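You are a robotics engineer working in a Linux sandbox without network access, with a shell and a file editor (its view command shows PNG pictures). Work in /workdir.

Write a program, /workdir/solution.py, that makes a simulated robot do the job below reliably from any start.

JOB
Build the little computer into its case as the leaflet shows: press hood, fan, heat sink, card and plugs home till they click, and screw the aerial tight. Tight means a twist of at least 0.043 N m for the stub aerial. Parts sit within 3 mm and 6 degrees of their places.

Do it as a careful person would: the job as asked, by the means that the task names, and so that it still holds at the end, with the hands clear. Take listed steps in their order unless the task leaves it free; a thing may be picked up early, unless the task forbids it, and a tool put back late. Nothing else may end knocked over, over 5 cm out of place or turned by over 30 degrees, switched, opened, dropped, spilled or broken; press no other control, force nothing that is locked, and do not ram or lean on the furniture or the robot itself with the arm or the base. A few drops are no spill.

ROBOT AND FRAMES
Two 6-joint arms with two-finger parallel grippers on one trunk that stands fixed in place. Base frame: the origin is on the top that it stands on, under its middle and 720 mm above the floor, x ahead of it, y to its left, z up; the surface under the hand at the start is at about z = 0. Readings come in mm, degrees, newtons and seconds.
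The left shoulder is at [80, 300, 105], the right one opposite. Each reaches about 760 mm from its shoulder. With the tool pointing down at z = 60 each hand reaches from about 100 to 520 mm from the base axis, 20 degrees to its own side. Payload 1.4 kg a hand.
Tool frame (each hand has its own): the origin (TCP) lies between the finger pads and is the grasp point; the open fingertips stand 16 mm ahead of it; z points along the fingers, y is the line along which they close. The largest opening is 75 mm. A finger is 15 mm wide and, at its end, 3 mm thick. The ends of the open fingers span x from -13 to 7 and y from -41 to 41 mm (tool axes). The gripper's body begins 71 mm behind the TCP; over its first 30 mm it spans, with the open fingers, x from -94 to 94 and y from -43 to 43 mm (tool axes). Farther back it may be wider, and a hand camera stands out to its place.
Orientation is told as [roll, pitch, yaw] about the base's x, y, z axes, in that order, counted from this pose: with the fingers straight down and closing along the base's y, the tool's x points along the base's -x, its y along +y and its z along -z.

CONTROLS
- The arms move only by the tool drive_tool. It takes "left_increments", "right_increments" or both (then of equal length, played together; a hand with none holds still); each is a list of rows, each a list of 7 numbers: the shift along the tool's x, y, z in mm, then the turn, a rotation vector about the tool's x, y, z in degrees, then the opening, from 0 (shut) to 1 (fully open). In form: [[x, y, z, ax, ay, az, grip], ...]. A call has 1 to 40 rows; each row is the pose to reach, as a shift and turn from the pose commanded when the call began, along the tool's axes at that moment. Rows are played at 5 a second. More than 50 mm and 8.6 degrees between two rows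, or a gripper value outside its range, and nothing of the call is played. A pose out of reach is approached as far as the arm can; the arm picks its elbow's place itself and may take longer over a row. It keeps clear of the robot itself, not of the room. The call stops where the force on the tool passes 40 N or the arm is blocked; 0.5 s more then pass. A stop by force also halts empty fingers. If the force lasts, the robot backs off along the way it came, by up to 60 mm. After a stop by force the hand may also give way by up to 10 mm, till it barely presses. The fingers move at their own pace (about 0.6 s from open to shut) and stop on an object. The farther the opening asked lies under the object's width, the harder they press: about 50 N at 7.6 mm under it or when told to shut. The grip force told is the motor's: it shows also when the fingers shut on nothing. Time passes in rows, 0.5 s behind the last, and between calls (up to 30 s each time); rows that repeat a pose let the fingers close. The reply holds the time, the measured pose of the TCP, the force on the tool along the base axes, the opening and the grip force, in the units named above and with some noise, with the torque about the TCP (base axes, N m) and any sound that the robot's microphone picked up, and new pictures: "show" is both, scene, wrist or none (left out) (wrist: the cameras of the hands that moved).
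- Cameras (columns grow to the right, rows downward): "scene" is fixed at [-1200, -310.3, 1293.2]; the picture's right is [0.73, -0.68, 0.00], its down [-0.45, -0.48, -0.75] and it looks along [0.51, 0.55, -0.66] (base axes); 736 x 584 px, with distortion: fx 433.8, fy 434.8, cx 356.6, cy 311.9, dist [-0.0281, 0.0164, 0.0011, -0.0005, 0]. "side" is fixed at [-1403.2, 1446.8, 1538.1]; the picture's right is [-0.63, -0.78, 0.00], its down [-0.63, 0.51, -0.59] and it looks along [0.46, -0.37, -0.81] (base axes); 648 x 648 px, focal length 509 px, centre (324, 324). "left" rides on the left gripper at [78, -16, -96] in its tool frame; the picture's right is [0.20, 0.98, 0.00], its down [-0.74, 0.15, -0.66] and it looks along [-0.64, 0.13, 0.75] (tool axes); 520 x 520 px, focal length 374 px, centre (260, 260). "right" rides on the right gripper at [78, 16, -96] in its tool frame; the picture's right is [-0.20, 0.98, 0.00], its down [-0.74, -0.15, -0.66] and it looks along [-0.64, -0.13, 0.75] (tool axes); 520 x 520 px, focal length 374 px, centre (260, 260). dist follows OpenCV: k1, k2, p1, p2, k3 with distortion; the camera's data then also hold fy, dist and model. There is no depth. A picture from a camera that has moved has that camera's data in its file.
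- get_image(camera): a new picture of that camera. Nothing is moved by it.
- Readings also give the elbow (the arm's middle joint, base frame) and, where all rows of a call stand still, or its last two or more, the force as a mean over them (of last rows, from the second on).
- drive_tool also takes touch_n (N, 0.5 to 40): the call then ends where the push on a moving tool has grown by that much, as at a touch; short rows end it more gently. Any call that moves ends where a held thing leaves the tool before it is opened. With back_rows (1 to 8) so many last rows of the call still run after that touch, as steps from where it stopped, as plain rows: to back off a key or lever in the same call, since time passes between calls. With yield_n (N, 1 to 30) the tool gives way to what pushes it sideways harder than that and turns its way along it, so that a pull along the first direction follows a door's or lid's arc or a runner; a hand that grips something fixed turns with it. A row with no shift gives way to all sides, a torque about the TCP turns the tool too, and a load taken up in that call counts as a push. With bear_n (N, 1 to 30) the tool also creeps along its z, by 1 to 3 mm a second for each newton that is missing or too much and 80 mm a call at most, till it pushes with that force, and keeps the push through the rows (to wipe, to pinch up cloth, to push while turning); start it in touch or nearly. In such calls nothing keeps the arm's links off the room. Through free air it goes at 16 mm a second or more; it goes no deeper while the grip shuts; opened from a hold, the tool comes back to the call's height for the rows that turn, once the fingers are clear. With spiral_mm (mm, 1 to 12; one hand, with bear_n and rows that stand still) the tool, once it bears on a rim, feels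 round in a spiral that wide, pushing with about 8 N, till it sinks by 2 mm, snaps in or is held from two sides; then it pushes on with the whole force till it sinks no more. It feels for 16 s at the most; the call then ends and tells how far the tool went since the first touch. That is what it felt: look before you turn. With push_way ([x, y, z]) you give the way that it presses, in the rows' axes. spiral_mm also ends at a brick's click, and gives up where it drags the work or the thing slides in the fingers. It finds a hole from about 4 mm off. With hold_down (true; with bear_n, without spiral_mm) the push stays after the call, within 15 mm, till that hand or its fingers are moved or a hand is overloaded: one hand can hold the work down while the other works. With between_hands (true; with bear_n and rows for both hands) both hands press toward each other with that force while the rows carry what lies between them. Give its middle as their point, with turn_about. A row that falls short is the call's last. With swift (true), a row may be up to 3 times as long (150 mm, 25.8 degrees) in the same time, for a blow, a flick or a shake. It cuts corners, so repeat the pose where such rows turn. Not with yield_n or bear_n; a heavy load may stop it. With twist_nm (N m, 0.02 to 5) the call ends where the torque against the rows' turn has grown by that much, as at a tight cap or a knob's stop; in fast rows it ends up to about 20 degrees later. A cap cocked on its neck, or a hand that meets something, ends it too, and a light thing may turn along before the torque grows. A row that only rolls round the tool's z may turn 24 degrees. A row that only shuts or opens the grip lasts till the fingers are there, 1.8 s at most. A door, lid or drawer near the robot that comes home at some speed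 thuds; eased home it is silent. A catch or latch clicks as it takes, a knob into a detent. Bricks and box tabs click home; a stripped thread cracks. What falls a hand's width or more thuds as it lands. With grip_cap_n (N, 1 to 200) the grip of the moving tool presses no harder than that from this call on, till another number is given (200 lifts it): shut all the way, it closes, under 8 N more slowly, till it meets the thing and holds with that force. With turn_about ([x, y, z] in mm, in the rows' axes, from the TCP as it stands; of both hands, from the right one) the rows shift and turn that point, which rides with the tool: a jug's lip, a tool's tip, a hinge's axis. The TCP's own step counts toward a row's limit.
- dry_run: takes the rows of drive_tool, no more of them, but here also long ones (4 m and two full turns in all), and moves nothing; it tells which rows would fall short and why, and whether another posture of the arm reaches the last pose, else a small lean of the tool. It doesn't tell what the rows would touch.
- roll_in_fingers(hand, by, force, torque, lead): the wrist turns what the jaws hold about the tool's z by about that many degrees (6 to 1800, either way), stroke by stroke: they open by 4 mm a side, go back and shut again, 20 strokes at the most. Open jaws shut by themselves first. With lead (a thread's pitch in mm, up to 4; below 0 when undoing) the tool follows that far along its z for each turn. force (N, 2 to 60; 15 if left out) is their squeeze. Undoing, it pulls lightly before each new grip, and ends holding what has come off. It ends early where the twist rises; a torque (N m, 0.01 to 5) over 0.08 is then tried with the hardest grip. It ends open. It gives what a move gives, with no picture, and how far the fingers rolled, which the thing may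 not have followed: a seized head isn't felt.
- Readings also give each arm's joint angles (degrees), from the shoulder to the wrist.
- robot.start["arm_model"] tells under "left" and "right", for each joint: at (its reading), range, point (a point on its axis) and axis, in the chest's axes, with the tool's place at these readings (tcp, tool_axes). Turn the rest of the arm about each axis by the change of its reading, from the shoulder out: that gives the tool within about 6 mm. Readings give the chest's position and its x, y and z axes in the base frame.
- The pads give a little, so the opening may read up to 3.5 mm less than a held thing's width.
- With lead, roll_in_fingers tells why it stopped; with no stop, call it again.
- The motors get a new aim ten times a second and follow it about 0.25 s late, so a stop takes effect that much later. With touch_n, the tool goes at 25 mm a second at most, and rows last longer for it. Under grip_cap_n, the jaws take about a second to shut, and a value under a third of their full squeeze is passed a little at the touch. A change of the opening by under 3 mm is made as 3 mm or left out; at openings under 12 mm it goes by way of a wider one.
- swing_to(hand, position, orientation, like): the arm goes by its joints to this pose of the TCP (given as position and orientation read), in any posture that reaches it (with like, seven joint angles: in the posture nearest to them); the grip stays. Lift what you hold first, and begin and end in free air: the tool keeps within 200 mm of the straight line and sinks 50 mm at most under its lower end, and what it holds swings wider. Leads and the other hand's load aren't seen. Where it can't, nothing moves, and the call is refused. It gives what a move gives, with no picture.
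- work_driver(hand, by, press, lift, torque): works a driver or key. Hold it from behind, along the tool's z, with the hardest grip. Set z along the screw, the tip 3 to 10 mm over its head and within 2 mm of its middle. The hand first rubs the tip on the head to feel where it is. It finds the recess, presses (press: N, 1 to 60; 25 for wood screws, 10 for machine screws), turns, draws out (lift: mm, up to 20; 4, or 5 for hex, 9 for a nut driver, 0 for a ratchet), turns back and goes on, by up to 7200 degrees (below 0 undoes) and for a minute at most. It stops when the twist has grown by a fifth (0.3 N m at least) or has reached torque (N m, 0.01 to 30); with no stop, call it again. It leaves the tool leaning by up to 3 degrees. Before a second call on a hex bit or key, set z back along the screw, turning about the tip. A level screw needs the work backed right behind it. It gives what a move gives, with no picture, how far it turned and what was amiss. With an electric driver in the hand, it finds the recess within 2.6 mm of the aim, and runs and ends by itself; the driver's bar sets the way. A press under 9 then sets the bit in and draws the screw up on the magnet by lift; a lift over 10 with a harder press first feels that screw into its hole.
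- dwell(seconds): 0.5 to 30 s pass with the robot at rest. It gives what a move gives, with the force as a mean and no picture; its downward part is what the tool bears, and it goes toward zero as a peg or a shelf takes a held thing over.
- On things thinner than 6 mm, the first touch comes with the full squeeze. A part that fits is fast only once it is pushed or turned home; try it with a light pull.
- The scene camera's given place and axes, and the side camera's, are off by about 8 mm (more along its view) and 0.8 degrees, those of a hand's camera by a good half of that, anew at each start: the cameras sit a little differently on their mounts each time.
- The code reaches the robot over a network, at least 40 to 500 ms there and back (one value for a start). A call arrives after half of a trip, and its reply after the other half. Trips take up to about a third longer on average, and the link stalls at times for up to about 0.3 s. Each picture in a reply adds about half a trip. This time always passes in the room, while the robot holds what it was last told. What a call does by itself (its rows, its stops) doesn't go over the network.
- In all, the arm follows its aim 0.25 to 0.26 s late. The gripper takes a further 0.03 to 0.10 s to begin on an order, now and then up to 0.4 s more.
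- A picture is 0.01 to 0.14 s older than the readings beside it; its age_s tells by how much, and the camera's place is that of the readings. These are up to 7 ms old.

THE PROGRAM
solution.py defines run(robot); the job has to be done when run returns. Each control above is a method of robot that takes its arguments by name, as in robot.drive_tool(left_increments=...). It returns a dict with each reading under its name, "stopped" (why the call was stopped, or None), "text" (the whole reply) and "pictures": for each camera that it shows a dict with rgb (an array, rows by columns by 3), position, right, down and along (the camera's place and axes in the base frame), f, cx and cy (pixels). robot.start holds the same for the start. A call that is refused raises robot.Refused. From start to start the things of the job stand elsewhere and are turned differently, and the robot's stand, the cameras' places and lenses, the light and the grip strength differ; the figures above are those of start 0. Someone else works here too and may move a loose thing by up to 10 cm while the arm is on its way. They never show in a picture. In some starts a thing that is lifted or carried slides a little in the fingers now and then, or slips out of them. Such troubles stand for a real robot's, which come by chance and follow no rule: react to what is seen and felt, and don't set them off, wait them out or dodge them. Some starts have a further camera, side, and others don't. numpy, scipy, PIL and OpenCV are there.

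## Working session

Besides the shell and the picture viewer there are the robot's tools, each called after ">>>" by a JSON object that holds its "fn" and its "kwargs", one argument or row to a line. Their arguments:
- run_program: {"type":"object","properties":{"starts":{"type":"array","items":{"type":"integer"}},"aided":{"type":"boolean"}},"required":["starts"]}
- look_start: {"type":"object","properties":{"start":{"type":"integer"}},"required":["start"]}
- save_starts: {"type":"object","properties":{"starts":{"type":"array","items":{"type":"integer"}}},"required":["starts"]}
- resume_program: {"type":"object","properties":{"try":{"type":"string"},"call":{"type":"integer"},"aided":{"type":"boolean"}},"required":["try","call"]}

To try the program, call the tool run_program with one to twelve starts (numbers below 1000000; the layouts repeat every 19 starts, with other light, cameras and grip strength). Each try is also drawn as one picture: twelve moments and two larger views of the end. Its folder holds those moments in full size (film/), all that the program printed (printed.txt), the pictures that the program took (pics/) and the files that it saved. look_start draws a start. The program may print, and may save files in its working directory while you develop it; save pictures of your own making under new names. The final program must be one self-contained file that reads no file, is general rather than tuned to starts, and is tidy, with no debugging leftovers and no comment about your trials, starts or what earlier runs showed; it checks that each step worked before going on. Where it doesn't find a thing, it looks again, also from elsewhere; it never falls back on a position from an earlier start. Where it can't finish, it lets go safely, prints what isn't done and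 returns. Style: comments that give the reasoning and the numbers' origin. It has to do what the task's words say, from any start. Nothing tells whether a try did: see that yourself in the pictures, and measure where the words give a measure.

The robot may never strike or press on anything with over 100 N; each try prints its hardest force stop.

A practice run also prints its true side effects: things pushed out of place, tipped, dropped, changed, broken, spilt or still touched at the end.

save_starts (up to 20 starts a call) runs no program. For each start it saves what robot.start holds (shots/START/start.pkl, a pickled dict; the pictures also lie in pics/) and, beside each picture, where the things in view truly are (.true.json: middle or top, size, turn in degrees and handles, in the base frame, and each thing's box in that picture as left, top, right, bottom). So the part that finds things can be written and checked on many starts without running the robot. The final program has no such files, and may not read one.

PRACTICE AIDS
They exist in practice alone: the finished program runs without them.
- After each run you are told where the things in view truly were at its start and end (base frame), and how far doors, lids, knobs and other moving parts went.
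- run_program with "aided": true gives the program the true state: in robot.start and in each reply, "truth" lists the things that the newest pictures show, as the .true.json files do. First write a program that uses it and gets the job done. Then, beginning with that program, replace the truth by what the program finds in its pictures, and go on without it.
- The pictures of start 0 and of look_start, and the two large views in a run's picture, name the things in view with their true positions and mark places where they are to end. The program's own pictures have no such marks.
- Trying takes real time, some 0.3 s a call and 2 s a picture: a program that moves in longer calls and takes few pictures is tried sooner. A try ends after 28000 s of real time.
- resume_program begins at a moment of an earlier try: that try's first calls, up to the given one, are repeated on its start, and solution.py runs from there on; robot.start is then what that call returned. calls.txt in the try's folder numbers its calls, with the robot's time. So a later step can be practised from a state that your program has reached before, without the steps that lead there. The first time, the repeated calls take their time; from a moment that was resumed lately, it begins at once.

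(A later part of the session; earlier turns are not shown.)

```bash
cd /workdir/dev; cat kin.py rec.py arm0.py shape.py
```

```text
import numpy as np
from scipy.spatial.transform import Rotation as Rot
DOWN=np.diag([-1.,1.,-1.])
def rv(v): return Rot.from_rotvec(np.radians(v)).as_matrix()
def vr(R): return np.degrees(Rot.from_matrix(R).as_rotvec())
def Rz(a): return rv([0,0,a])
def T(R=np.eye(3),p=(0,0,0)):
    M=np.eye(4);M[:3,:3]=R;M[:3,3]=p;return M
def inv(M): return T(M[:3,:3].T,-M[:3,:3].T@M[:3,3])
def rpy(o): return Rot.from_euler('xyz',o,degrees=True).as_matrix()@DOWN
def to_rpy(R): return Rot.from_matrix(R@DOWN.T).as_euler('xyz',degrees=True)
def pose(r,h): return T(rpy(r[h+'_orientation']),r[h+'_position'])
def campose(p): return T(np.c_[p['right'],p['down'],p['along']],p['position'])
class Kin:
    def __init__(s,start,h):
        m=start['arm_model'][h]; k=[0,1,3,4,5,6]
        s.at=np.array(m['at'])[k]; s.rng=np.array(m['range'])[k]
        s.pt=np.array(m['point'])[k]+start['chest position']; s.ax=np.array(m['axis'])[k]
        s.ax/=np.linalg.norm(s.ax,axis=1)[:,None]
        u,_,v=np.linalg.svd(np.array(m['tool_axes']).T)
        s.T0=T(u@v,np.array(m['tcp'])+start['chest position'])
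    def fk(s,q,jac=False):
        M=np.eye(4);P=[];A=[]
        for i in range(6):
            P.append(M[:3,:3]@s.pt[i]+M[:3,3]);A.append(M[:3,:3]@s.ax[i])
            R=rv(s.ax[i]*(q[i]-s.at[i])); M=M@T(R,s.pt[i]-R@s.pt[i])
        M=M@s.T0
        if not jac: return M
        P=np.array(P);A=np.array(A)
        return M,np.r_[np.cross(A,M[:3,3]-P).T*np.pi/180,A.T],P
    def ik(s,G,q0=None):
        q=np.array(s.at if q0 is None else q0,float)
        for _ in range(60):
            M,J,_=s.fk(q,True)
            e=np.r_[G[:3,3]-M[:3,3],vr(G[:3,:3]@M[:3,:3].T)]
            if np.abs(e).max()<.01: break
            W=np.array([1,1,1,4,4,4.])
            Jw=J*W[:,None]
            d=np.linalg.solve(Jw.T@Jw+.05*np.eye(6),Jw.T@(e*W))
            q+=d*min(1,20/np.abs(d).max())
        ok=np.abs(e).max()<.1 and (q>s.rng[:,0]).all() and (q<s.rng[:,1]).all()
        return q,ok
"""Development recorder: wraps the robot, keeps every call and reply."""
import pickle,os,time
class Rec:
    def __init__(s,robot,name='log.pkl'):
        s._r=robot; s.start=robot.start; s.Refused=robot.Refused
        s.f=open(name,'wb'); s.put('start',{},robot.start); s.n=0
    def put(s,*a): pickle.dump(a,s.f); s.f.flush()
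    def note(s,tag,**kw): s.put('note',dict(tag=tag),kw)
    def __getattr__(s,n):
        fn=getattr(s._r,n)
        def call(**kw):
            r=fn(**kw); s.n+=1; s.put(n,kw,r); return r
        return call
def load(p):
    out=[]
    with open(p,'rb') as f:
        while True:
            try: out.append(pickle.load(f))
            except Exception: break
    return out
from kin import *
class Arm:
    def __init__(s,robot,h):
        s.robot=robot;s.h=h;s.K=Kin(robot.start,h);s.r=robot.start
        s.cmd=pose(s.r,h);s.g=1.
        s.cam=inv(s.cmd)@campose(robot.start['pictures'][h])
    @property
    def q(s): return np.array(s.r[s.h+'_joint angles'])[[0,1,3,4,5,6]]
    @property
    def P(s): return pose(s.r,s.h)
    def rows(s,poses,**kw):
        for i in range(0,len(poses),40):
            rows=[]
            for G in poses[i:i+40]:
                D=inv(s.cmd)@G; rows.append([float(x) for x in np.r_[D[:3,3],vr(D[:3,:3]),s.g]])
            k=dict(kw)
            if i+40<len(poses): k.pop('show',None)
            s.r=s.robot.drive_tool(**{s.h+'_increments':rows},**k)
            s.cmd=G
            if s.r['stopped']: print('STOP',s.r['stopped']); break
        return s.r
    def line(s,G,mm=30,deg=7,hold=0,**kw):
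        w=vr(G[:3,:3]@s.cmd[:3,:3].T); d=G[:3,3]-s.cmd[:3,3]
        n=int(max(1,np.ceil(np.linalg.norm(d)/mm),np.ceil(np.linalg.norm(w)/deg)))
        return s.rows([T(rv(w*t)@s.cmd[:3,:3],s.cmd[:3,3]+d*t) for t in np.arange(1,n+1)/n]+[G]*hold,**kw)
    def joint(s,G,hold=0,**kw):
        q0,_=s.K.ik(s.cmd,s.q)
        best=None
        az=np.degrees(np.arctan2(G[1,3]-s.K.pt[0][1],G[0,3]-s.K.pt[0][0]))*s.K.ax[0][2]
        for roll in (0,-90,90):
            q1,ok=s.K.ik(G,[az,25,75,78,90,roll])
            if ok: break
        if not ok: print('no ik',G[:3,3].round(),q1.round()); return None
        n=1
        while True:
            ps=[s.K.fk(q0+(q1-q0)*t) for t in np.arange(n+1)/n]
            if all(np.linalg.norm(a[:3,3]-b[:3,3])<40 and np.linalg.norm(vr(a[:3,:3].T@b[:3,:3]))<8 for a,b in zip(ps,ps[1:])): break
            n+=1
        return s.rows(ps[1:]+[G]*hold,**kw)
    def view(s,pt,d,az,el,up=0):
        """tool pose for camera looking at pt from distance d; az heading of view, el = angle below horizontal"""
        a,e=np.radians([az,el])
        z=np.array([np.cos(a)*np.cos(e),np.sin(a)*np.cos(e),-np.sin(e)])
        y=np.array([np.cos(a)*np.sin(e),np.sin(a)*np.sin(e),np.cos(e)])
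        C=T(np.c_[np.cross(y,z),y,z]@rv([-up,0,0]),np.array(pt)-d*z)
        return C@inv(s.cam)

def hand_pts():
    p=[]
    for y in (-43,-38,38,43):
        for t in np.linspace(0,1,8):
            z=16-87*t
            for x in (7-20*t,-13-70*t): p.append((x,y,z))
    for x in np.linspace(-94,100,11):
        for y in (-50,-25,0,25,50):
            for z in (-71,-100,-130): 
                if x<0 or z<-71 or x>50: p.append((x,y,z))
    return np.array(p,float)
HP=hand_pts()
def clearance(G,truth):
    P=HP@G[:3,:3].T+G[:3,3]; c=P[:,2].min()
    for t in truth:
        L=(P-t['centre'])@Rz(t['yaw']); h=np.array(t['size'])/2
        if t['name']=='leaflet':
            d=np.maximum.reduce([np.abs(L[:,0])-h[0],(L[:,2]+h[2])*.606-(L[:,1]+h[1])*.795,L[:,2]-h[2]])
        else: d=np.linalg.norm(np.maximum(np.abs(L)-h,0),axis=1)
        c=min(c,d.min())
    c=min(c,np.hypot(P[:,0]+20,P[:,1]).min()-70)
    return c
def ik(A,G):
    az=np.degrees(np.arctan2(G[1,3]-A.K.pt[0][1],G[0,3]-A.K.pt[0][0]))*A.K.ax[0][2]
    for roll in (0,-90,90):
        q1,ok=A.K.ik(G,[az,25,75,78,90,roll])
        if ok and (q1>A.K.rng[:,0]+3).all() and (q1<A.K.rng[:,1]-3).all(): return q1
def safe_go(A,G,truth,clr=14,**kw):
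    q1=ik(A,G)
    if q1 is None or clearance(G,truth)<clr: return None
    q0,_=A.K.ik(A.cmd,A.q)
    def ok(a,b): return all(clearance(A.K.fk(a+(b-a)*t),truth)>clr-3 for t in np.linspace(0,1,15)[1:])
    way=None
    if ok(q0,q1): way=[q0,q1]
    else:
        for d2,d3 in ((-10,-10),(-20,-15),(-30,-20)):
            up=np.array([0,d2,d3,0,0,0])
            w=[q0,q0+up,q1+up,q1]
            if all(ok(a,b) for a,b in zip(w,w[1:])): way=w;break
    if way is None: return None
    ps=[]
    for a,b in zip(way,way[1:]):
        n=1
        while True:
            s=[A.K.fk(a+(b-a)*t) for t in np.arange(n+1)/n]
            if all(np.linalg.norm(a[:3,3]-b[:3,3])<35 and np.linalg.norm(vr(a[:3,:3].T@b[:3,:3]))<8 for a,b in zip(s,s[1:])): break
            n+=1
        ps+=s[1:]
    return A.rows(ps+[G]*3,**kw)
from kin import *
import cv2

def oblong(w, d, r=0.0, n=4):
    """Outline of a w x d rectangle with corners rounded by r, anticlockwise."""
    if r <= 0:
        return np.array([[w, d], [-w, d], [-w, -d], [w, -d]]) / 2
    out = []
    for k, s in enumerate(([1, 1], [-1, 1], [-1, -1], [1, -1])):
        a = np.pi / 2 * (k + np.arange(n + 1) / n)
        out.append(np.multiply(s, [w / 2 - r, d / 2 - r]) + r * np.c_[np.cos(a), np.sin(a)])
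    return np.concatenate(out)

def circle(dia, n=16, turn=0.0):
    a = np.radians(turn) + 2 * np.pi * np.arange(n) / n
    return dia / 2 * np.c_[np.cos(a), np.sin(a)]

def unit(v):
    return v / np.maximum(np.linalg.norm(v, axis=-1, keepdims=True), 1e-12)

class Shape:
    def __init__(self):
        self.rows = []; self.solids = []; self.skin = []
    def edge(self, a, b, n1, n2, weight=1.0):
        a, b, n1, n2 = np.broadcast_arrays(*map(np.atleast_2d, (a, b, n1, n2)))
        self.rows.append(np.c_[a, b, n1, n2, np.full(len(a), weight)])
    def loft(self, at, levels, paint=None, foot=True, solid=True, edges=True, hollow=False, weight=1.0):
        rings = [np.c_[o + at, np.full(len(o), z)] for z, o in levels]
        return self.hull(rings, paint, foot, solid, edges, hollow, weight)
    def hull(self, rings, paint=None, foot=True, solid=True, edges=True, hollow=False, weight=1.0):
        nxt = lambda v: np.roll(v, -1, 0)
        sides = [unit(np.cross(nxt(hi) - lo, hi - nxt(lo))) for lo, hi in zip(rings, rings[1:])]
        caps = [unit(np.cross(r, nxt(r)).sum(0)) for r in (rings[0], rings[-1])]
        faces = [-caps[0]] + [-n if hollow else n for n in sides] + [caps[1]]
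        if edges:
            for i, ring in enumerate(rings):
                if i or foot:
                    self.edge(ring, nxt(ring), faces[i], faces[i + 1], weight)
            for lo, hi, n in zip(rings, rings[1:], faces[1:]):
                if not hollow: self.edge(lo, hi, n, np.roll(n, 1, 0), weight)
        if solid and not hollow:
            pts = np.concatenate(rings)
            n = np.concatenate(sides + [[-caps[0], caps[1]]])
            mid = (pts.max(0) + pts.min(0)) / 2
            self.solids.append((n, (pts @ n.T).max(0), mid, np.linalg.norm(pts - mid, axis=1).max()))
        if paint:
            self.skin.append((paint, rings))
        return self
    def prism(self, at, outline, z0, z1, paint=None, **kw):
        return self.loft(at, [(z0, outline), (z1, outline)], paint, **kw)
    def turned(self, at, profile, paint=None, **kw):
        return self.loft(at, [(z, circle(d)) for z, d in profile], paint, **kw)
    def mark(self, at, outline, z, weight=1.0):
        ring = np.c_[outline + at, np.full(len(outline), z)]
        self.edge(ring, np.roll(ring, -1, 0), [0, 0, 1], [0, 0, 0], weight)
        return self
    def done(self, step=1.0, like=None):
        e = np.concatenate(self.rows)
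        length = np.linalg.norm(e[:, 3:6] - e[:, :3], axis=1)
        if like is None:
            n = np.maximum(np.round(length / step), 1).astype(int)
            self.idx = np.repeat(np.arange(len(e)), n)
            self.frac = np.concatenate([(np.arange(k) + .5) / k for k in n]); self.cnt = n
        else:
            self.idx, self.frac, self.cnt = like.idx, like.frac, like.cnt
        e = e[self.idx]
        self.p = e[:, :3] + (e[:, 3:6] - e[:, :3]) * self.frac[:, None]
        self.t = unit(e[:, 3:6] - e[:, :3])
        self.n1, self.n2 = e[:, 6:9], e[:, 9:12]
        self.len = (length / self.cnt)[self.idx]
        self.weight = e[:, 12]
        self.crisp = (self.n1 * self.n2).sum(1) < 0.72
        return self
    def hides(self, eye, pts, grow=-0.08):
        """Which points lie behind or inside a solid, seen from eye (own frame)."""
        hid = np.zeros(len(pts), bool)
        ray = pts - eye
        dist = np.linalg.norm(ray, axis=1)
        for n, d, mid, rad in self.solids:
            along = ray @ (mid - eye) / dist
            k = np.flatnonzero(~hid & (((mid - eye) ** 2).sum() - along ** 2 < (rad + 1 + grow) ** 2) & (along - rad < dist))
            if len(k):
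                rate = ray[k] @ n.T
                rate[np.abs(rate) < 1e-9] = 1e-9
                t = (d + grow - n @ eye) / rate
                enter = np.where(rate < 0, t, 0).max(1)
                leave = np.where(rate > 0, t, 1).min(1)
                hid[k] = enter < np.minimum(leave, 1)
        return hid

def move(M, p): return p @ M[:3, :3].T + M[:3, 3]

class Picture:
    def __init__(self, pic):
        self.rgb = pic['rgb']; self.f = pic['f']; self.c = np.array([pic['cx'], pic['cy']]) - .5
        self.cam = campose(pic)
        u, _, v = np.linalg.svd(self.cam[:3, :3]); self.cam[:3, :3] = u @ v
        img = self.rgb.astype(np.float32) / 255
        img = cv2.GaussianBlur(img, (0, 0), 0.6)
        self.img = img
        self.gx = cv2.Scharr(img, cv2.CV_32F, 1, 0) / 32
        self.gy = cv2.Scharr(img, cv2.CV_32F, 0, 1) / 32
        self._maps = {}
    def project(self, p): return self.f * p[..., :2] / p[..., 2:] + self.c
    def sample(self, img, uv, how=cv2.INTER_CUBIC):
        uv = uv.astype(np.float32)
        return cv2.remap(img, uv[..., 0], uv[..., 1], how, borderMode=cv2.BORDER_REPLICATE)
    def outline(self, shape, M, others=(), margin=3):
        """indices of the visible edge samples; M: shape -> camera"""
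        eye = inv(M)[:3, 3]
        to = unit(eye - shape.p)
        f1, f2 = (to * shape.n1).sum(1), (to * shape.n2).sum(1)
        k = np.flatnonzero(np.where(shape.crisp, np.maximum(f1, f2) > 0.06, f1 * f2 < 0))
        P = move(M, shape.p[k]); uv = self.project(P)
        ok = (P[:, 2] > 20) & (uv > margin).all(1) & (uv < np.array(self.rgb.shape[1::-1]) - 1 - margin).all(1)
        k, P = k[ok], P[ok]
        ok = ~shape.hides(eye, shape.p[k])
        for other, N, grow in others:
            Ni = inv(N); ok[ok] = ~other.hides(Ni[:3, 3], move(Ni, P[ok]), grow)
        return k[ok]
    def lines(self, shape, M, k):
        P = move(M, shape.p[k]); uv = self.project(P)
        d = self.project(P + .1 * shape.t[k] @ M[:3, :3].T) - uv
        px = np.linalg.norm(d, axis=1) * 10 * shape.len[k]
        d = unit(d)
        return P, uv, np.c_[-d[:, 1], d[:, 0]], px
    def profile(self, uv, n, reach):
        s = np.arange(-reach, reach + .01, .5)
        at = uv[:, None] + s[None, :, None] * n[:, None]
        gx, gy = self.sample(self.gx, at), self.sample(self.gy, at)
        nx, ny = n[:, 0, None, None], n[:, 1, None, None]
        across = np.linalg.norm(gx * nx + gy * ny, axis=2)
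        along = np.linalg.norm(gy * nx - gx * ny, axis=2)
        level = self.sample(self.img, at, cv2.INTER_LINEAR).mean(2)
        return s, across, along, level
    def match(self, uv, n, sigma):
        s, g, along, level = self.profile(uv, n, np.ceil(2.2 * sigma + 1))
        a, b, c = g[:, :-2], g[:, 1:-1], g[:, 2:]
        peak = (b >= a) & (b > c)
        pos = s[1:-1] + .25 * np.clip((a - c) / np.minimum(a - 2 * b + c, -1e-9), -1, 1)
        con = np.maximum(b - 1.2 * along[:, 1:-1], 0) / (level[:, 1:-1] + .08)
        sure = con ** 2 / (con ** 2 + .06 ** 2)
        merit = peak * sure * (1 + 1.5*np.minimum(con, .5)) * np.exp(-.5 * (pos / sigma) ** 2)
        j = merit.argmax(1); i = np.arange(len(j))
        return pos[i, j], sure[i, j] * (merit[i, j] > 0)
    def jacobian(self, P, n, M):
        """d(normal shift in px)/d(shift, turn in degrees about the shape's origin, shape axes)"""
        g = np.c_[n, -(n * P[:, :2]).sum(1) / P[:, 2]] * (self.f / P[:, 2:])
        return np.c_[g @ M[:3, :3], np.cross(P - M[:3, 3], g) @ M[:3, :3] * np.pi / 180], g
    def maps(self, blur):
        if blur not in self._maps:
            level = cv2.GaussianBlur(self.img.mean(2), (0, 0), 1.5) + .08
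            out = []
            ker = cv2.getStructuringElement(cv2.MORPH_ELLIPSE, (2 * blur + 1,) * 2)
            for a in np.arange(12) * np.pi / 12:
                c, s = np.float32(np.cos(a)), np.float32(np.sin(a))
                con = np.maximum(np.linalg.norm(self.gx * c + self.gy * s, axis=2) - 1.5 * np.linalg.norm(self.gy * c - self.gx * s, axis=2), 0) / level
                m = con ** 2 / (con ** 2 + .06 ** 2)
                m = cv2.GaussianBlur(cv2.dilate(m, ker), (0, 0), .5 + .5 * blur)
                out.append(m - .7 * cv2.blur(m, (15, 15)))
            self._maps[blur] = np.array(out)
        return self._maps[blur]
    def slide(self, shape, M, reach, others=(), blur=1, most=250):
        """best picture shift; returns score and the shifted pose"""
        k = self.outline(shape, M, others)
        if len(k) < 10: return -1, M
        P, uv, n, px = self.lines(shape, M, k)
        w = np.cumsum(px * shape.weight[k]); j = np.searchsorted(w, (np.arange(most) + .5) / most * w[-1])
        maps = np.pad(self.maps(blur), ((0, 0), (reach, reach), (reach, reach))) if reach not in self._maps.get('pad', {}) else None
        o = np.round(np.arctan2(n[j, 1], n[j, 0]) * 12 / np.pi).astype(int) % 12
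        acc = np.zeros((2 * reach + 1,) * 2, np.float32)
        for (u, v), oo in zip(np.round(uv[j]).astype(int), o):
            acc += maps[oo, v:v + 2 * reach + 1, u:u + 2 * reach + 1]
        dv, du = np.array(np.unravel_index(acc.argmax(), acc.shape)) - reach
        mid = P.mean(0); ray = np.r_[(self.project(mid) + [du, dv] - self.c) / self.f, 1]
        return acc.max() / most, T(p=ray * mid[2] - mid) @ M

def step(d): return T(rv(d[3:]), d[:3])
def diff(A, B):
    D = inv(A) @ B
    return np.r_[D[:3, 3], vr(D[:3, :3])]

def fit(pic, shape, M, prior=None, sd=(20, 20, 20, 6, 6, 6), others=(), sigmas=(3, 2, 2, 1.4, 1, 1, .8, .8)):
    prior = M if prior is None else prior
    W = np.diag(1 / np.array(sd, float) ** 2)
    for i, sigma in enumerate(sigmas):
        if i % 3 == 0: k = pic.outline(shape, M, others)
        if len(k) < 10: return M, 0, W
        P, uv, n, px = pic.lines(shape, M, k)
        r, sure = pic.match(uv, n, sigma)
        J, _ = pic.jacobian(P, n, M)
        d = np.zeros(6); e = diff(M, prior)
        for _ in range(3):
            w = shape.weight[k] * sure * px / 3 / (1 + ((r - J @ d) / (.5 * sigma)) ** 2) / (.5 * sigma) ** 2
            H = J.T @ (J * w[:, None]) + W
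            d = np.linalg.solve(H, J.T @ (w * r) + W @ e)
        M = M @ step(d)
    good = sure * np.exp(-.5 * ((r - J @ d) / .7) ** 2)
    return M, float(np.average(good, weights=px * shape.weight[k])), H

def draw(pic, items, scale=3, pad=14, others=(), gain=1.4, box=None):
    uvs = []
    for i, (shape, M) in enumerate(items):
        k = pic.outline(shape, M, list(others) + [(s, N, -.08) for j, (s, N) in enumerate(items) if j != i])
        uvs.append(pic.lines(shape, M, k)[1])
    al = np.concatenate(uvs)
    if box is None:
        lo = np.maximum(al.min(0).astype(int) - pad, 0); hi = al.max(0).astype(int) + pad
    else: lo, hi = np.array(box[:2]), np.array(box[2:])
    im = pic.rgb[lo[1]:hi[1], lo[0]:hi[0], ::-1]
    im = cv2.resize((255 * (im / 255.) ** (1 / gain)).astype(np.uint8), None, fx=scale, fy=scale, interpolation=cv2.INTER_CUBIC)
    for uv, col in zip(uvs, [(0, 255, 255), (255, 0, 255), (0, 255, 0), (0, 0, 255), (255, 255, 0)] * 3):
        for u, v in np.round((uv - lo + .5) * scale - .5).astype(int):
            im[max(v, 0):v + 1 + (scale > 2.5), max(u, 0):u + 1 + (scale > 2.5)] = col
    return np.ascontiguousarray(im[::-1, ::-1])

def rectify(pic, M, z, xr, yr, s=8, plane='xy', grid=5):
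    x, y = np.meshgrid(np.arange(xr[0], xr[1], 1 / s), np.arange(yr[1], yr[0], -1 / s))
    c = np.full_like(x, z)
    P = np.stack({'xy': (x, y, c), 'xz': (x, c, y), 'yz': (c, x, y)}[plane], -1)
    im = pic.sample(pic.rgb, pic.project(move(M, P)))[..., ::-1]
    im = np.ascontiguousarray((255 * (im / 255.) ** (1 / 1.4)).astype(np.uint8))
    for a in range(int(np.ceil(xr[0] / grid)) * grid, int(xr[1]), grid):
        for b in range(int(np.ceil(yr[0] / grid)) * grid, int(yr[1]), grid):
            cv2.circle(im, (int((a - xr[0]) * s), int((yr[1] - b) * s)), 1 + (a % (2*grid) == 0 and b % (2*grid) == 0), (0, 255, 255), -1)
        if a % (2*grid) == 0: cv2.putText(im, str(a), (int((a - xr[0]) * s) - 10, 12), 0, .45, (255, 255, 255), 1)
    for b in range(int(np.ceil(yr[0] / (2*grid))) * 2*grid, int(yr[1]), 2*grid):
        cv2.putText(im, str(b), (0, int((yr[1] - b) * s) + 4), 0, .45, (255, 255, 255), 1)
    return im
```

```bash
cd /workdir/dev; cat pm.py fing.py m1.py crops.py kerr.py; sed -n 150,400p lay.txt | grep -v -E "key cap|key switch|wrist rest|small dish|ball"
```

```text
from shape import *
SG=[(1,1),(-1,1),(-1,-1),(1,-1)]
def base(p):
    s=Shape().prism((0,0),oblong(150,p['d'],p['r']),0,p['h'])
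    s.prism((p['padx'],p['pady']),oblong(p['padw'],p['padd']),p['h'],p['padz'],foot=False)
    for a,b in SG:
        at=(a*p['px'],b*p['py'])
        s.turned(at,[(p['h'],p['sd']),(p['sz'],p['sd'])])
        s.turned(at,[(p['sz'],p['pd']),(p['pz'],p['pd']),(p['top'],p['pt'])],foot=False)
    for a in(1,-1):
        s.turned((a*p['qx'],a*p['qy']),[(p['h'],p['qd']),(p['qz'],p['qd']),(p['qtop'],p['qt'])])
        s.mark((a*p['tx'],0),np.array([[0,p['t1']],[p['tw'],p['t0']],[-p['tw'],p['t0']]]),p['h'])
    return s
P={}
P['case base']=(base,dict(d=100,r=8,h=8,padx=0,pady=0,padw=59,padd=31,padz=13,px=39,py=23.5,sd=8,sz=14,pd=3.6,pz=20,top=23,pt=1.5,qx=53,qy=16,qd=6,qz=14,qtop=18,qt=2,tx=26.5,t0=-35.5,t1=-46,tw=4))
def board(p):
    h=p['h']
    s=Shape().prism((0,0),oblong(88,p['d'],p['r']),0,h)
    for a,b in SG: s.mark((a*p['px'],b*p['py']),circle(p['hd']),h)
    s.loft((p['cx'],p['cy']),[(h,oblong(p['cw'],p['cw'])),(p['cz0'],oblong(p['cw'],p['cw'])),(p['cz'],oblong(p['cw2'],p['cw2']))])
    s.loft((p['hx'],p['hy']),[(h,oblong(p['hw'],p['ht'])),(p['hz0'],oblong(p['hw'],p['ht'])),(p['hz'],oblong(p['hw2'],p['ht2']))])
    for y in(p['uy1'],p['uy2']):
        s.prism((p['ux'],y),oblong(p['uw'],p['ud']),h,p['uz'])
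        s.mark((p['ux'],y),oblong(p['uw2'],p['ud2']),p['uz2'])
    s.prism((p['ax'],p['ay']),circle(p['ad'],6,p['aa']),h,p['az'])
    s.turned((p['ax'],p['ay']),[(p['az'],p['bd']),(p['bz0'],p['bd']),(p['bz'],p['bd2'])],foot=False)
    s.turned((p['kx'],p['ky']),[(h,p['kd']),(p['kz'],p['kd'])])
    s.prism((p['jx'],p['jy']),oblong(p['jw'],p['jd']),h,p['jz'])
    s.prism((p['mx'],p['my']),oblong(p['mw'],p['md']),h,p['mz'],foot=False)
    return s
P['computer board']=(board,dict(d=56,r=2,h=2,px=39,py=23.5,hd=5,cx=-18,cy=-8,cw=15,cw2=12.6,cz0=4.5,cz=6,hx=-14,hy=19,hw=28,ht=3.4,hz0=7,hz=8,hw2=26.5,ht2=1.8,ux=22.5,uy1=0,uy2=-17,uw=16.4,ud=9,uz=16,uw2=13,ud2=5.6,uz2=15,ax=26,ay=18.5,ad=9,aa=30,az=8,bd=4.6,bz0=16,bz=17,bd2=3,kx=3,ky=-21,kd=6,kz=9,jx=-40,jy=0,jw=8,jd=10,jz=6,mx=4,my=-2,mw=8,md=12,mz=3))
def hood(p):
    z0,z=p['z0'],p['z']; w,d=p['w'],p['d']
    s=Shape().prism((0,0),oblong(w,d,p['r']),z0,z,solid=False)
    x0,x1,y0,y1=p['x0'],p['x1'],p['y0'],p['y1']
    s.prism(((x0+x1)/2,(y0+y1)/2),oblong(x1-x0,y1-y0),z0,z,hollow=True)
    for a,b,c,e in((-w/2+1,x0,-d/2,d/2),(x1,w/2-1,-d/2,d/2),(x0-1,x1+1,-d/2,y0),(x0-1,x1+1,y1,d/2)):
        s.prism(((a+b)/2,(c+e)/2),oblong(b-a,e-c),z0,z,edges=False)
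    s.mark((p['fx'],p['fy']),circle(p['fd'],32),z)
    for a,b in SG: s.turned((p['fx']+a*p['fp'],p['fy']+b*p['fp']),[(z,p['pd']),(p['pz'],p['pd']),(p['top'],p['pt'])])
    for a in(1,-1):
        s.prism((a*(p['wo']+p['wi'])/2,0),oblong(p['wo']-p['wi'],p['wd']),p['fz'],z0,foot=False)
        s.prism((a*(p['fo']+p['fi'])/2,0),oblong(p['fo']-p['fi'],p['fl']),0,p['fz'])
        s.mark((a*p['qx'],a*p['qy']),circle(p['qd']),p['fz'],.3)
    return s
P['case hood']=(hood,dict(w=118,d=58.5,r=3,z0=35.5,z=38,x0=9,x1=37.3,y0=-26,y1=25,fx=-18,fy=-8,fd=25,fp=13,pd=3,pz=42.5,top=44,pt=1.5,wo=59,wi=56,wd=58,fz=8,fo=59,fi=48,fl=58,qx=53,qy=16,qd=6))
def fan(p):
    s=Shape().prism((0,0),oblong(34,34,p['r']),0,p['h'])
    for a,b in SG: s.mark((a*p['px'],b*p['px']),circle(p['hd']),p['h'])
    s.mark((0,0),circle(p['bd'],32),p['h'])
    s.mark((0,0),circle(p['ud'],24),p['h']-1e-3)
    s.rows[-1][:,[2,5]]=p['uz']
    s.solids=[]; s.prism((0,0),oblong(34,34,p['r']),0,min(p['uz'],p['h']),edges=False)
    return s
P['cooling fan']=(fan,dict(r=2,h=15,px=13,hd=4,bd=22,ud=10,uz=14))
def sink(p):
    s=Shape().prism((0,0),oblong(22,22),0,p['h'])
    for i in range(-2,3):
        for j in range(-2,3): s.prism((i*p['pitch'],j*p['pitch']),oblong(p['w'],p['w']),p['h'],p['z'],foot=False)
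    return s
P['heat sink']=(sink,dict(h=5,pitch=4.6,w=2.8,z=18))
def card(p):
    s=Shape().prism((0,0),oblong(33,p['d']),0,p['h'])
    s.prism((0,p['y']),oblong(p['w'],p['t']),p['h'],p['z'])
    for a in(1,-1):
        s.prism((a*p['cx'],p['y']),oblong(p['cw'],p['ct']),p['cz0'],p['cz1'])
    return s
P['servo card']=(card,dict(d=8,h=7,y=0,w=32,t=2,z=25,cx=8,cw=10,ct=5,cz0=11,cz1=20))
def plug(s,at,z0,z,p):
    w,d,r=p['w'],p['d'],p['r']
    s.loft(at,[(z0,oblong(w,d,r,3))]+[(z-r+r*np.sin(a),oblong(w-2*r*(1-np.cos(a)),d-2*r*(1-np.cos(a)),r*np.cos(a)+.05,3)) for a in np.radians([0,30,60,90])])
    s.prism(at,oblong(p['bw'],p['bd'],1,2),z-p['b0'],z-p['b1'],weight=.5)
def aerial(s,at,z0,p):
    s.turned(at,[(z0,p['nd']),(z0+p['nz'],p['nd'])])
    s.turned(at,[(z0+p['nz'],p['d0']),(z0+p['z1'],p['d1'])],foot=False)
    s.turned(at,[(z0+p['z1'],p['d1']),(z0+p['z2'],p['d2'])],foot=False)
    s.turned(at,[(z0+p['z2'],p['d2']),(z0+p['z3'],p['d3']),(z0+p['z4']-.6,p['d3']*.7),(z0+p['z4'],p['d3']*.3)],foot=False)
def holder(p):
    s=Shape().prism((0,0),oblong(110,p['D']),0,p['h'])
    for x,z in((p['x1'],p['top1']),(p['x2'],p['top2'])):
        s.prism((x,p['y']),oblong(p['kw'],p['kd']),p['h'],p['kz'])
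        plug(s,(x,p['y']),p['pz'],z,p)
    aerial(s,(p['ax'],p['ay']),p['h'],p)
    return s
P['plug holder']=(holder,dict(D=80,h=12,x1=-28,x2=28,y=-20,kw=20,kd=11,kz=22,top1=69,top2=61,pz=24,w=17,d=7.5,r=2,bw=18,bd=8.3,b0=12,b1=11,ax=30,ay=20,nd=11,nz=8,d0=10,d1=9.5,z1=52,z2=56,d2=7.4,z3=89,d3=6,z4=92))
from ba import *
def fingers(p,w):
    s=Shape()
    def ring(z,sg):
        f=(p['z0']-z)/(p['z0']+56)
        xf=p['xf0']+(p['xf1']-p['xf0'])*f; xb=p['xb0']+(p['xb1']-p['xb0'])*f
        yi=p['yi0']+(p['yi1']-p['yi0'])*f; yb=p['yi0']+(p['yb1']-p['yi0'])*f
        yo=np.interp(-z,[-p['z0'],-p['zk'],56],[p['t0'],p['tk'],p['t1']])
        r=np.array([[xf,yi,z],[xf,yo,z],[xb,yb+2,z],[xb,yb,z]])+[0,w/2,0]
        return r if sg>0 else (r*[1,-1,1])[::-1]
    for sg in(1,-1):
        s.hull([ring(p['zk'],sg),ring(p['z0'],sg)],foot=False)
        s.hull([ring(-56,sg),ring(p['zk'],sg)],edges=False)
        a,b=ring(-50,sg),ring(p['zk'],sg); n=unit(np.cross(np.roll(b,-1,0)-a,b-np.roll(a,-1,0)))
        s.edge(a,b,n,np.roll(n,1,0))
        for z in (p['zp'],):
            r=ring(z,1); s.edge(r[0]*[1,sg,1],(r[0]+.3*(r[3]-r[0])+[0,0,p['dzp']])*[1,sg,1],[0,-sg,0],[0,0,0],.3)
    return s
if __name__=='__main__':
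    p=dict(z0=16,xf0=7,xf1=7,xb0=-7,xb1=-72,yi0=0,yi1=3,yb1=3,zk=-9,t0=2,tk=5.5,t1=22,zp=-51,dzp=0)
    G=[]
    for h,ids in(('left',(1,3,5,7,9)),('right',(2,4,6,8,10))):
        r=calls('006')[ids[0]][2]; C=inv(pose(r,h))@Picture(r['pictures'][h]).cam
        G.append(dict(M0=inv(C),pics=[(getpic('006',i),calls('006')[i][2][h+'_opening']) for i in ids],h=h))
    for s in range(20):
        d=pickle.load(open(f'../shots/{s}/start.pkl','rb'))
        for h in('left','right'):
            pic=Picture(d['pictures'][h]); G.append(dict(M0=inv(inv(pose(d,h))@pic.cam),pics=[(pic,d[h+'_opening'])],h=h))
    for g in G:
        pic,w=g['pics'][0]; S=fingers(p,w).done(); best=(-1,)
        for dz in(-7,0,7):
            sc,M=pic.slide(S,T(p=[0,0,dz])@g['M0'],40,blur=3)
            M,q,_=fit(pic,S,M,g['M0'],(5,5,5,.6,.6,.6),sigmas=(8,8,6,6,4,4,3,2,2,1.5))
            if q>best[0]: best=(q,M)
        g['M']=best[1]; pic._maps={}
    keys=[k for k in p if k!='z0']; p0=dict(p); n=len(keys)
    for sigma in (5,5,4,4,3,3,2,2,1.5,1.5,1,1,1,1):
        H=np.zeros((n+6*len(G),)*2); b=np.zeros(len(H)); H[:n,:n]=np.eye(n)/25; b[:n]=[(p0[k]-p[k])/25 for k in keys]
        cache={}
        for j,g in enumerate(G):
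            ix=np.r_[np.arange(n),n+6*j+np.arange(6)]; M=g['M']
            # prior in the camera's own frame
            e=diff(inv(M),inv(g['M0'])); Jc=np.stack([(diff(inv(M@step(np.eye(6)[k]*.01)),inv(g['M0']))-e)/.01 for k in range(6)],1)
            W=np.diag(1/np.array([3,3,4,.4,.4,.4])**2); H[np.ix_(ix[n:],ix[n:])]+=Jc.T@W@Jc; b[ix[n:]]-=Jc.T@W@e; g['e']=e
            for pic,w in g['pics']:
                S=fingers(p,w).done(); dP=np.stack([(fingers({**p,k:p[k]+.01},w).done(like=S).p-S.p)/.01 for k in keys],-1)
                k=pic.outline(S,M); Pc,uv,nn,px=pic.lines(S,M,k); r,sure=pic.match(uv,nn,sigma); J,gg=pic.jacobian(Pc,nn,M)
                A=np.c_[np.einsum('ni,nik->nk',gg@M[:3,:3],dP[k]),J]; wt=S.weight[k]*sure*px/10/(1+(r/(.5*sigma))**2)/(.5*sigma)**2
                H[np.ix_(ix,ix)]+=A.T@(A*wt[:,None]); b[ix]+=A.T@(wt*r); g['q']=np.average(sure*np.exp(-.5*(r/.7)**2),weights=px)
        d=np.linalg.solve(H,b)
        for k,x in zip(keys,d): p[k]+=x
        for j,g in enumerate(G): g['M']=g['M']@step(d[n+6*j:n+6*j+6])
    sd=np.sqrt(np.diag(np.linalg.inv(H)))
    print(' '.join(f'{k}={p[k]:.2f}({s:.2f})' for k,s in zip(keys,sd)))
    E=np.array([g['e'] for g in G]); print(E[:2],E[16:18]); print('mean L',E[2::2].mean(0),'R',E[3::2].mean(0),'sd',E.std(0)); print(np.round([g['q'] for g in G],2))
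    print('given',np.mean([inv(g['M0']) for g in G[2::2]],0).round(4),np.mean([inv(g['M0']) for g in G[3::2]],0).round(4))
    np.set_printoptions(precision=4); print(np.mean([inv(g['M0']) for g in G[2::2]],0))
    sheet([draw(g['pics'][k][0],[(fingers(p,g['pics'][k][1]).done(),g['M'])],1.7,box=(0,170,520,460),gain=1.9) for g,k in((G[0],0),(G[0],2),(G[1],1),(G[2],0))],2)
    pickle.dump(p,open('fing.pkl','wb'))
import sys; sys.path.insert(0,'/workdir/dev')
from crops import *
from shape import *
np.set_printoptions(precision=2,suppress=True,linewidth=170)
def getpic(run,i):
    p=calls(run)[i][2]['pictures']; return Picture([v for k,v in p.items() if k in('left','right')][0])
def truepose(run,name):
    t=[t for t in calls(run)[0][2]['truth'] if t['name']==name][0]
    return T(Rz(t['yaw']),t['centre'][:2]+[t['foot_top_z'][0]])
def coarse(pic,S,M,reach=45,dz=(-8,0,8),yaws=(-5,0,5)):
    best=(-1,)
    for a in yaws:
        for z in dz:
            N=M@T(Rz(a)); N[:3,3]*=1+z/N[2,3]
            s,N=pic.slide(S,N,reach,blur=2)
            f=fit(pic,S,N,sigmas=(4,3,3,2,2,1.4,1,1,.8))
            if f[1]>best[0]: best=(f[1],f[0])
    return best
if __name__=='__main__':
    ims=[]
    for run,i,name,S,z,xr,yr,s in (('005',5,'computer board',Shape().prism((0,0),oblong(88,56,2),0,1.6).done(),1.6,(-50,50),(-34,34),9),
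      ('004',38,'case base',Shape().prism((0,0),oblong(150,100,8),0,8).done(),8,(-80,80),(-56,56),5.6),
      ('004',26,'case hood',Shape().prism((0,0),oblong(118,58,3),36,38).done(),38,(-65,65),(-36,36),7),
      ('004',2,'cooling fan',Shape().prism((0,0),oblong(34,34,2),0,15).done(),15,(-22,22),(-22,22),12)):
        pic=getpic(run,i); M0=inv(pic.cam)@truepose(run,name)
        sc,M=coarse(pic,S,M0); print(name,sc,diff(M0,M))
        ims.append(rectify(pic,M,z,xr,yr,s))
    sheet(ims,2)
import sys,cv2,glob,numpy as np
sys.path.insert(0,'/workdir/dev'); from sheet import sheet
from rec import load
_c={}
def calls(run):
    if run not in _c:
        _c[run]=[x for x in load(glob.glob(f'/workdir/runs/{run}*/log.pkl')[0]) if x[0]!='note']
    return _c[run]
def crops(run,ids,box=(0,0,520,520),cols=3,scale=1,gain=1.3,out='/tmp/a.png',cam=('left','right')):
    ims=[]
    for i in ids:
        for c,p in calls(run)[i][2].get('pictures',{}).items():
            if c not in cam: continue
            im=p['rgb'][box[1]:box[3],box[0]:box[2]][::-1,::-1,::-1]
            im=(255*(im/255.)**(1/gain)).astype(np.uint8)
            im=cv2.resize(im,None,fx=scale,fy=scale,interpolation=cv2.INTER_CUBIC)
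            cv2.putText(im,str(i),(4,18),0,.6,(0,255,255),2); ims.append(im)
    sheet(ims,cols,out)
from ba import *
from scipy.optimize import least_squares
for run,h in (('004','left'),('004','right'),('005','left')):
    obs=[]; K=Kin(calls(run)[0][2],h)
    for name in ("case base","computer board","case hood","cooling fan","heat sink","servo card","plug holder"):
        p,L=pickle.load(open(f'ba_{name}.pkl','rb'))
        for id,M in L:
            r=calls(run)[id[1]][2] if id[0]==run else None
            if r and h in r['pictures'] and not (name=='heat sink' and id[1]==29):
                q=np.array(r[h+'_joint angles'])[[0,1,3,4,5,6]]
                W=truepose(run,name)
                if name=='case base': W=W@T(p=[0,0,2.6]); M=M.copy(); M[:3,3]*=.994
                kw=calls(run)[id[1]][1][h+'_increments']
                obs.append(dict(i=id[1],name=name,q=q,P=pose(r,h),cam=inv(pose(r,h))@Picture(r['pictures'][h]).cam,M=M,W=W))
    obs.sort(key=lambda o:o['i'])
    print('=====',run,h)
    for o in obs:
        Pt=o['W']@inv(o['M'])@inv(o['cam'])
        qt,_=K.ik(Pt,o['q']); qr,_=K.ik(o['P'],o['q'])
        print(o['i'],o['name'][:9].ljust(9),o['q'].round(),'dP',diff(o['P'],Pt).round(1),'dq',(qt-qr).round(1),'fk',np.abs(qr-o['q']).max().round(2))
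   plug holder            [212.0, -143.0, 11.0] [110.0, 80.0, 22.0] -62.0 0 [0.0, 22.0] 
== start 9 ['scene', 'right', 'left', 'side'] [398.3, 293.8, 122.3] [397.5, -295.1, 131.5] [-0.1, 0.1, 105.0]
   case base              [180.0, 9.0, 12.0] [150.0, 100.0, 23.0] -42.0 0 [0.0, 23.0] 
   computer board         [172.0, 179.0, 9.0] [88.0, 56.0, 17.0] 79.0 0 [0.0, 17.0] 
   heat sink              [52.0, 65.0, 9.0] [22.0, 22.0, 18.0] 24.0 0 [0.0, 18.0] 
   case hood              [296.0, 217.0, 22.0] [118.0, 59.0, 44.0] -4.0 0 [0.0, 44.0] 
   cooling fan            [20.0, -105.0, 8.0] [34.0, 34.0, 15.0] 93.0 0 [0.0, 15.0] 
   stub aerial            [247.0, -190.0, 58.0] [12.0, 12.0, 92.0] -82.0 0 [12.0, 104.0] 
   memory stick           [199.0, -138.0, 41.0] [18.0, 8.0, 57.0] -82.0 0 [12.0, 69.0] 
   leaflet                [481.0, -100.0, 118.0] [420.0, 235.0, 236.0] -90.0 0 [0.0, 236.0] 
   plug holder            [223.0, -163.0, 11.0] [110.0, 80.0, 22.0] -82.0 0 [0.0, 22.0] 
== start 10 ['scene', 'right', 'left', 'side'] [398.1, 294.2, 117.5] [397.5, -294.6, 125.1] [0.0, -0.1, 104.9]
   case base              [251.0, 11.0, 12.0] [150.0, 100.0, 23.0] 171.0 0 [0.0, 23.0] 
   computer board         [115.0, 165.0, 9.0] [88.0, 56.0, 17.0] -136.0 0 [0.0, 17.0] 
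   heat sink              [280.0, 165.0, 9.0] [22.0, 22.0, 18.0] 5.0 0 [0.0, 18.0] 
   servo card             [165.0, -252.0, 13.0] [33.0, 8.0, 25.0] 34.0 0 [0.0, 25.0] 
   case hood              [419.0, 186.0, 22.0] [118.0, 59.0, 44.0] 85.0 0 [0.0, 44.0] 
   cooling fan            [192.0, -137.0, 8.0] [34.0, 34.0, 15.0] 138.0 0 [0.0, 15.0] 
   stub aerial            [321.0, -173.0, 58.0] [12.0, 12.0, 92.0] -85.0 0 [12.0, 104.0] 
   memory stick           [276.0, -119.0, 41.0] [18.0, 8.0, 57.0] -85.0 0 [12.0, 69.0] 
   plug holder            [298.0, -145.0, 11.0] [110.0, 80.0, 22.0] -85.0 0 [0.0, 22.0] 
   leaflet                [552.0, -109.0, 118.0] [420.0, 235.0, 236.0] -94.0 0 [0.0, 236.0] 
== start 11 ['scene', 'right', 'left', 'side'] [397.5, 293.7, 117.4] [397.8, -294.2, 124.8] [0.2, -0.1, 105.0]
   case base              [335.0, -60.0, 12.0] [150.0, 100.0, 23.0] -104.0 0 [0.0, 23.0] 
   heat sink              [343.0, -186.0, 9.0] [22.0, 22.0, 18.0] -29.0 0 [0.0, 18.0] 
   servo card             [188.0, 16.0, 13.0] [33.0, 8.0, 25.0] -5.0 0 [0.0, 25.0] 
   case hood              [433.0, 284.0, 22.0] [118.0, 59.0, 44.0] 34.0 0 [0.0, 44.0] 
   stub aerial            [187.0, -178.0, 58.0] [12.0, 12.0, 92.0] -111.0 0 [12.0, 104.0] 
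   memory stick           [171.0, -109.0, 41.0] [18.0, 8.0, 57.0] -111.0 0 [12.0, 69.0] 
   switch board           [222.0, 495.0, 7.0] [112.0, 34.0, 15.0] -90.0 0 [0.0, 15.0] 
== start 12 ['scene', 'right', 'left', 'side'] [397.2, 294.6, 117.3] [398.0, -294.6, 125.2] [-0.0, 0.1, 105.1]
   case base              [183.0, 33.0, 12.0] [150.0, 100.0, 23.0] 178.0 0 [0.0, 23.0] 
   computer board         [34.0, 153.0, 9.0] [88.0, 56.0, 17.0] 120.0 0 [0.0, 17.0] 
   heat sink              [334.0, 50.0, 9.0] [22.0, 22.0, 18.0] -85.0 0 [0.0, 18.0] 
   servo card             [149.0, -291.0, 13.0] [33.0, 8.0, 25.0] 51.0 0 [0.0, 25.0] 
   case hood              [326.0, 154.0, 22.0] [118.0, 59.0, 44.0] -93.0 0 [0.0, 44.0] 
   cooling fan            [128.0, -94.0, 8.0] [34.0, 34.0, 15.0] 126.0 0 [0.0, 15.0] 
   stub aerial            [291.0, -216.0, 58.0] [12.0, 12.0, 92.0] -95.0 0 [12.0, 104.0] 
   memory stick           [256.0, -155.0, 41.0] [18.0, 8.0, 57.0] -95.0 0 [12.0, 69.0] 
   plug holder            [273.0, -184.0, 11.0] [110.0, 80.0, 22.0] -95.0 0 [0.0, 22.0] 
   leaflet                [512.0, -95.0, 118.0] [420.0, 235.0, 236.0] -86.0 0 [0.0, 236.0] 
== start 13 ['scene', 'right', 'left', 'side'] [398.1, 294.0, 136.7] [398.0, -293.9, 125.0] [-0.1, -0.0, 104.9]
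   case base              [260.0, 138.0, 12.0] [150.0, 100.0, 23.0] -93.0 0 [0.0, 23.0] 
   computer board         [104.0, 124.0, 9.0] [88.0, 56.0, 17.0] 127.0 0 [0.0, 17.0] 
   heat sink              [89.0, -3.0, 9.0] [22.0, 22.0, 18.0] -131.0 0 [0.0, 18.0] 
   servo card             [146.0, 258.0, 13.0] [33.0, 8.0, 25.0] -12.0 0 [0.0, 25.0] 
   case hood              [408.0, 375.0, 22.0] [118.0, 59.0, 44.0] 112.0 0 [0.0, 44.0] 
   cooling fan            [294.0, -1.0, 8.0] [34.0, 34.0, 15.0] -7.0 0 [0.0, 15.0] 
   stub aerial            [235.0, -94.0, 58.0] [12.0, 12.0, 92.0] -88.0 0 [12.0, 104.0] 
   memory stick           [193.0, -38.0, 41.0] [18.0, 8.0, 57.0] -88.0 0 [12.0, 69.0] 
   leaflet                [473.0, 64.0, 118.0] [420.0, 235.0, 236.0] -89.0 0 [0.0, 236.0] 
   plug holder            [214.0, -65.0, 11.0] [110.0, 80.0, 22.0] -88.0 0 [0.0, 22.0] 
== start 14 ['scene', 'right', 'left', 'side'] [397.9, 293.6, 117.2] [398.2, -294.8, 125.2] [0.0, -0.1, 104.9]
   case base              [268.0, 28.0, 12.0] [150.0, 100.0, 23.0] 98.0 0 [0.0, 23.0] 
   computer board         [126.0, 24.0, 9.0] [88.0, 56.0, 17.0] 46.0 0 [0.0, 17.0] 
   servo card             [175.0, -88.0, 13.0] [33.0, 8.0, 25.0] 143.0 0 [0.0, 25.0] 
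   case hood              [433.0, 323.0, 22.0] [118.0, 59.0, 44.0] 70.0 0 [0.0, 44.0] 
   stub aerial            [237.0, -215.0, 58.0] [12.0, 12.0, 92.0] -100.0 0 [12.0, 104.0] 
   memory stick           [207.0, -151.0, 41.0] [18.0, 8.0, 57.0] -100.0 0 [12.0, 69.0] 
   plug holder            [222.0, -182.0, 11.0] [110.0, 80.0, 22.0] -100.0 0 [0.0, 22.0] 
   leaflet                [466.0, 17.0, 118.0] [420.0, 235.0, 236.0] -89.0 0 [0.0, 236.0] 
== start 15 ['scene', 'right', 'left', 'side'] [397.1, 294.0, 117.4] [158.7, -538.0, 125.0] [0.0, -0.0, 105.1]
   case base              [338.0, -267.0, 12.0] [150.0, 100.0, 23.0] -100.0 0 [0.0, 23.0] 
   computer board         [94.0, -101.0, 9.0] [88.0, 56.0, 17.0] -136.0 0 [0.0, 17.0] 
   heat sink              [345.0, -384.0, 9.0] [22.0, 22.0, 18.0] 60.0 0 [0.0, 18.0] 
   servo card             [341.0, -448.0, 13.0] [33.0, 8.0, 25.0] 144.0 0 [0.0, 25.0] 
   case hood              [349.0, -32.0, 22.0] [118.0, 59.0, 44.0] -69.0 0 [0.0, 44.0] 
   cooling fan            [210.0, -206.0, 8.0] [34.0, 34.0, 15.0] -173.0 0 [0.0, 15.0] 
   stub aerial            [279.0, -473.0, 58.0] [12.0, 12.0, 92.0] -91.0 0 [12.0, 104.0] 
   memory stick           [241.0, -414.0, 41.0] [18.0, 8.0, 57.0] -91.0 0 [12.0, 69.0] 
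== start 16 ['scene', 'right', 'left', 'side'] [397.8, 293.2, 117.2] [397.4, -294.3, 125.2] [0.1, -0.0, 105.0]
   case base              [309.0, 2.0, 12.0] [150.0, 100.0, 23.0] -72.0 0 [0.0, 23.0] 
   computer board         [190.0, 149.0, 9.0] [88.0, 56.0, 17.0] 154.0 0 [0.0, 17.0] 
   heat sink              [429.0, 179.0, 9.0] [22.0, 22.0, 18.0] -139.0 0 [0.0, 18.0] 
   servo card             [304.0, -116.0, 13.0] [33.0, 8.0, 25.0] 37.0 0 [0.0, 25.0] 
   case hood              [396.0, 311.0, 22.0] [118.0, 59.0, 44.0] -173.0 0 [0.0, 44.0] 
   cooling fan            [388.0, -255.0, 8.0] [34.0, 34.0, 15.0] 163.0 0 [0.0, 15.0] 
   stub aerial            [267.0, -200.0, 58.0] [12.0, 12.0, 92.0] -90.0 0 [12.0, 104.0] 
   memory stick           [227.0, -141.0, 41.0] [18.0, 8.0, 57.0] -90.0 0 [12.0, 69.0] 
   plug holder            [247.0, -170.0, 11.0] [110.0, 80.0, 22.0] -90.0 0 [0.0, 22.0] 
   leaflet                [575.0, -88.0, 118.0] [420.0, 235.0, 236.0] -86.0 0 [0.0, 236.0] 
== start 17 ['scene', 'right', 'left', 'side'] [397.0, 294.2, 116.8] [398.2, -294.1, 124.5] [0.1, -0.0, 105.1]
   case base              [319.0, 64.0, 12.0] [150.0, 100.0, 23.0] -94.0 0 [0.0, 23.0] 
   computer board         [303.0, 258.0, 9.0] [88.0, 56.0, 17.0] -99.0 0 [0.0, 17.0] 
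   heat sink              [375.0, 227.0, 9.0] [22.0, 22.0, 18.0] -37.0 0 [0.0, 18.0] 
   servo card             [162.0, 171.0, 13.0] [33.0, 8.0, 25.0] -101.0 0 [0.0, 25.0] 
   case hood              [460.0, 301.0, 22.0] [118.0, 59.0, 44.0] -168.0 0 [0.0, 44.0] 
   cooling fan            [217.0, 49.0, 8.0] [34.0, 34.0, 15.0] -46.0 0 [0.0, 15.0] 
   stub aerial            [277.0, -163.0, 58.0] [12.0, 12.0, 92.0] -76.0 0 [12.0, 104.0] 
   memory stick           [224.0, -116.0, 41.0] [18.0, 8.0, 57.0] -76.0 0 [12.0, 69.0] 
   plug holder            [251.0, -139.0, 11.0] [110.0, 80.0, 22.0] -76.0 0 [0.0, 22.0] 
   leaflet                [559.0, -42.0, 118.0] [420.0, 235.0, 236.0] -79.0 0 [0.0, 236.0] 
== start 18 ['scene', 'right', 'left', 'side'] [397.9, 293.4, 108.3] [398.6, -294.2, 124.8] [-0.1, 0.0, 105.1]
   case base              [258.0, -10.0, 12.0] [150.0, 100.0, 23.0] -174.0 0 [0.0, 23.0] 
   computer board         [101.0, 115.0, 9.0] [88.0, 56.0, 17.0] 54.0 0 [0.0, 17.0] 
   heat sink              [137.0, -121.0, 9.0] [22.0, 22.0, 18.0] -17.0 0 [0.0, 18.0] 
   servo card             [271.0, -294.0, 13.0] [33.0, 8.0, 25.0] -169.0 0 [0.0, 25.0] 
   case hood              [335.0, 210.0, 22.0] [118.0, 59.0, 44.0] -40.0 0 [0.0, 44.0] 
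   cooling fan            [210.0, -189.0, 8.0] [34.0, 34.0, 15.0] 139.0 0 [0.0, 15.0] 
   stub aerial            [335.0, -192.0, 58.0] [12.0, 12.0, 92.0] -83.0 0 [12.0, 104.0] 
   memory stick           [288.0, -139.0, 41.0] [18.0, 8.0, 57.0] -83.0 0 [12.0, 69.0] 
   plug holder            [311.0, -164.0, 11.0] [110.0, 80.0, 22.0] -83.0 0 [0.0, 22.0] 
   leaflet                [534.0, -153.0, 118.0] [420.0, 235.0, 236.0] -97.0 0 [0.0, 236.0] 
== start 19 ['scene', 'right', 'left', 'side'] [397.9, 294.5, 106.8] [398.4, -294.6, 124.5] [-0.0, 0.0, 104.7]
   case base              [347.0, 18.0, 12.0] [150.0, 100.0, 23.0] -91.0 0 [0.0, 23.0] 
   computer board         [77.0, 140.0, 9.0] [88.0, 56.0, 17.0] 129.0 0 [0.0, 17.0] 
   heat sink              [415.0, 247.0, 9.0] [22.0, 22.0, 18.0] -121.0 0 [0.0, 18.0] 
   servo card             [214.0, 29.0, 13.0] [33.0, 8.0, 25.0] 20.0 0 [0.0, 25.0] 
   case hood              [297.0, 203.0, 22.0] [118.0, 59.0, 44.0] 93.0 0 [0.0, 44.0] 
   cooling fan            [159.0, -54.0, 8.0] [34.0, 34.0, 15.0] -70.0 0 [0.0, 15.0] 
   stub aerial            [311.0, -218.0, 58.0] [12.0, 12.0, 92.0] -99.0 0 [12.0, 104.0] 
   memory stick           [281.0, -154.0, 41.0] [18.0, 8.0, 57.0] -99.0 0 [12.0, 69.0] 
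   plug holder            [296.0, -185.0, 11.0] [110.0, 80.0, 22.0] -99.0 0 [0.0, 22.0] 
   leaflet                [533.0, -109.0, 118.0] [420.0, 235.0, 236.0] -90.0 0 [0.0, 236.0] 
```

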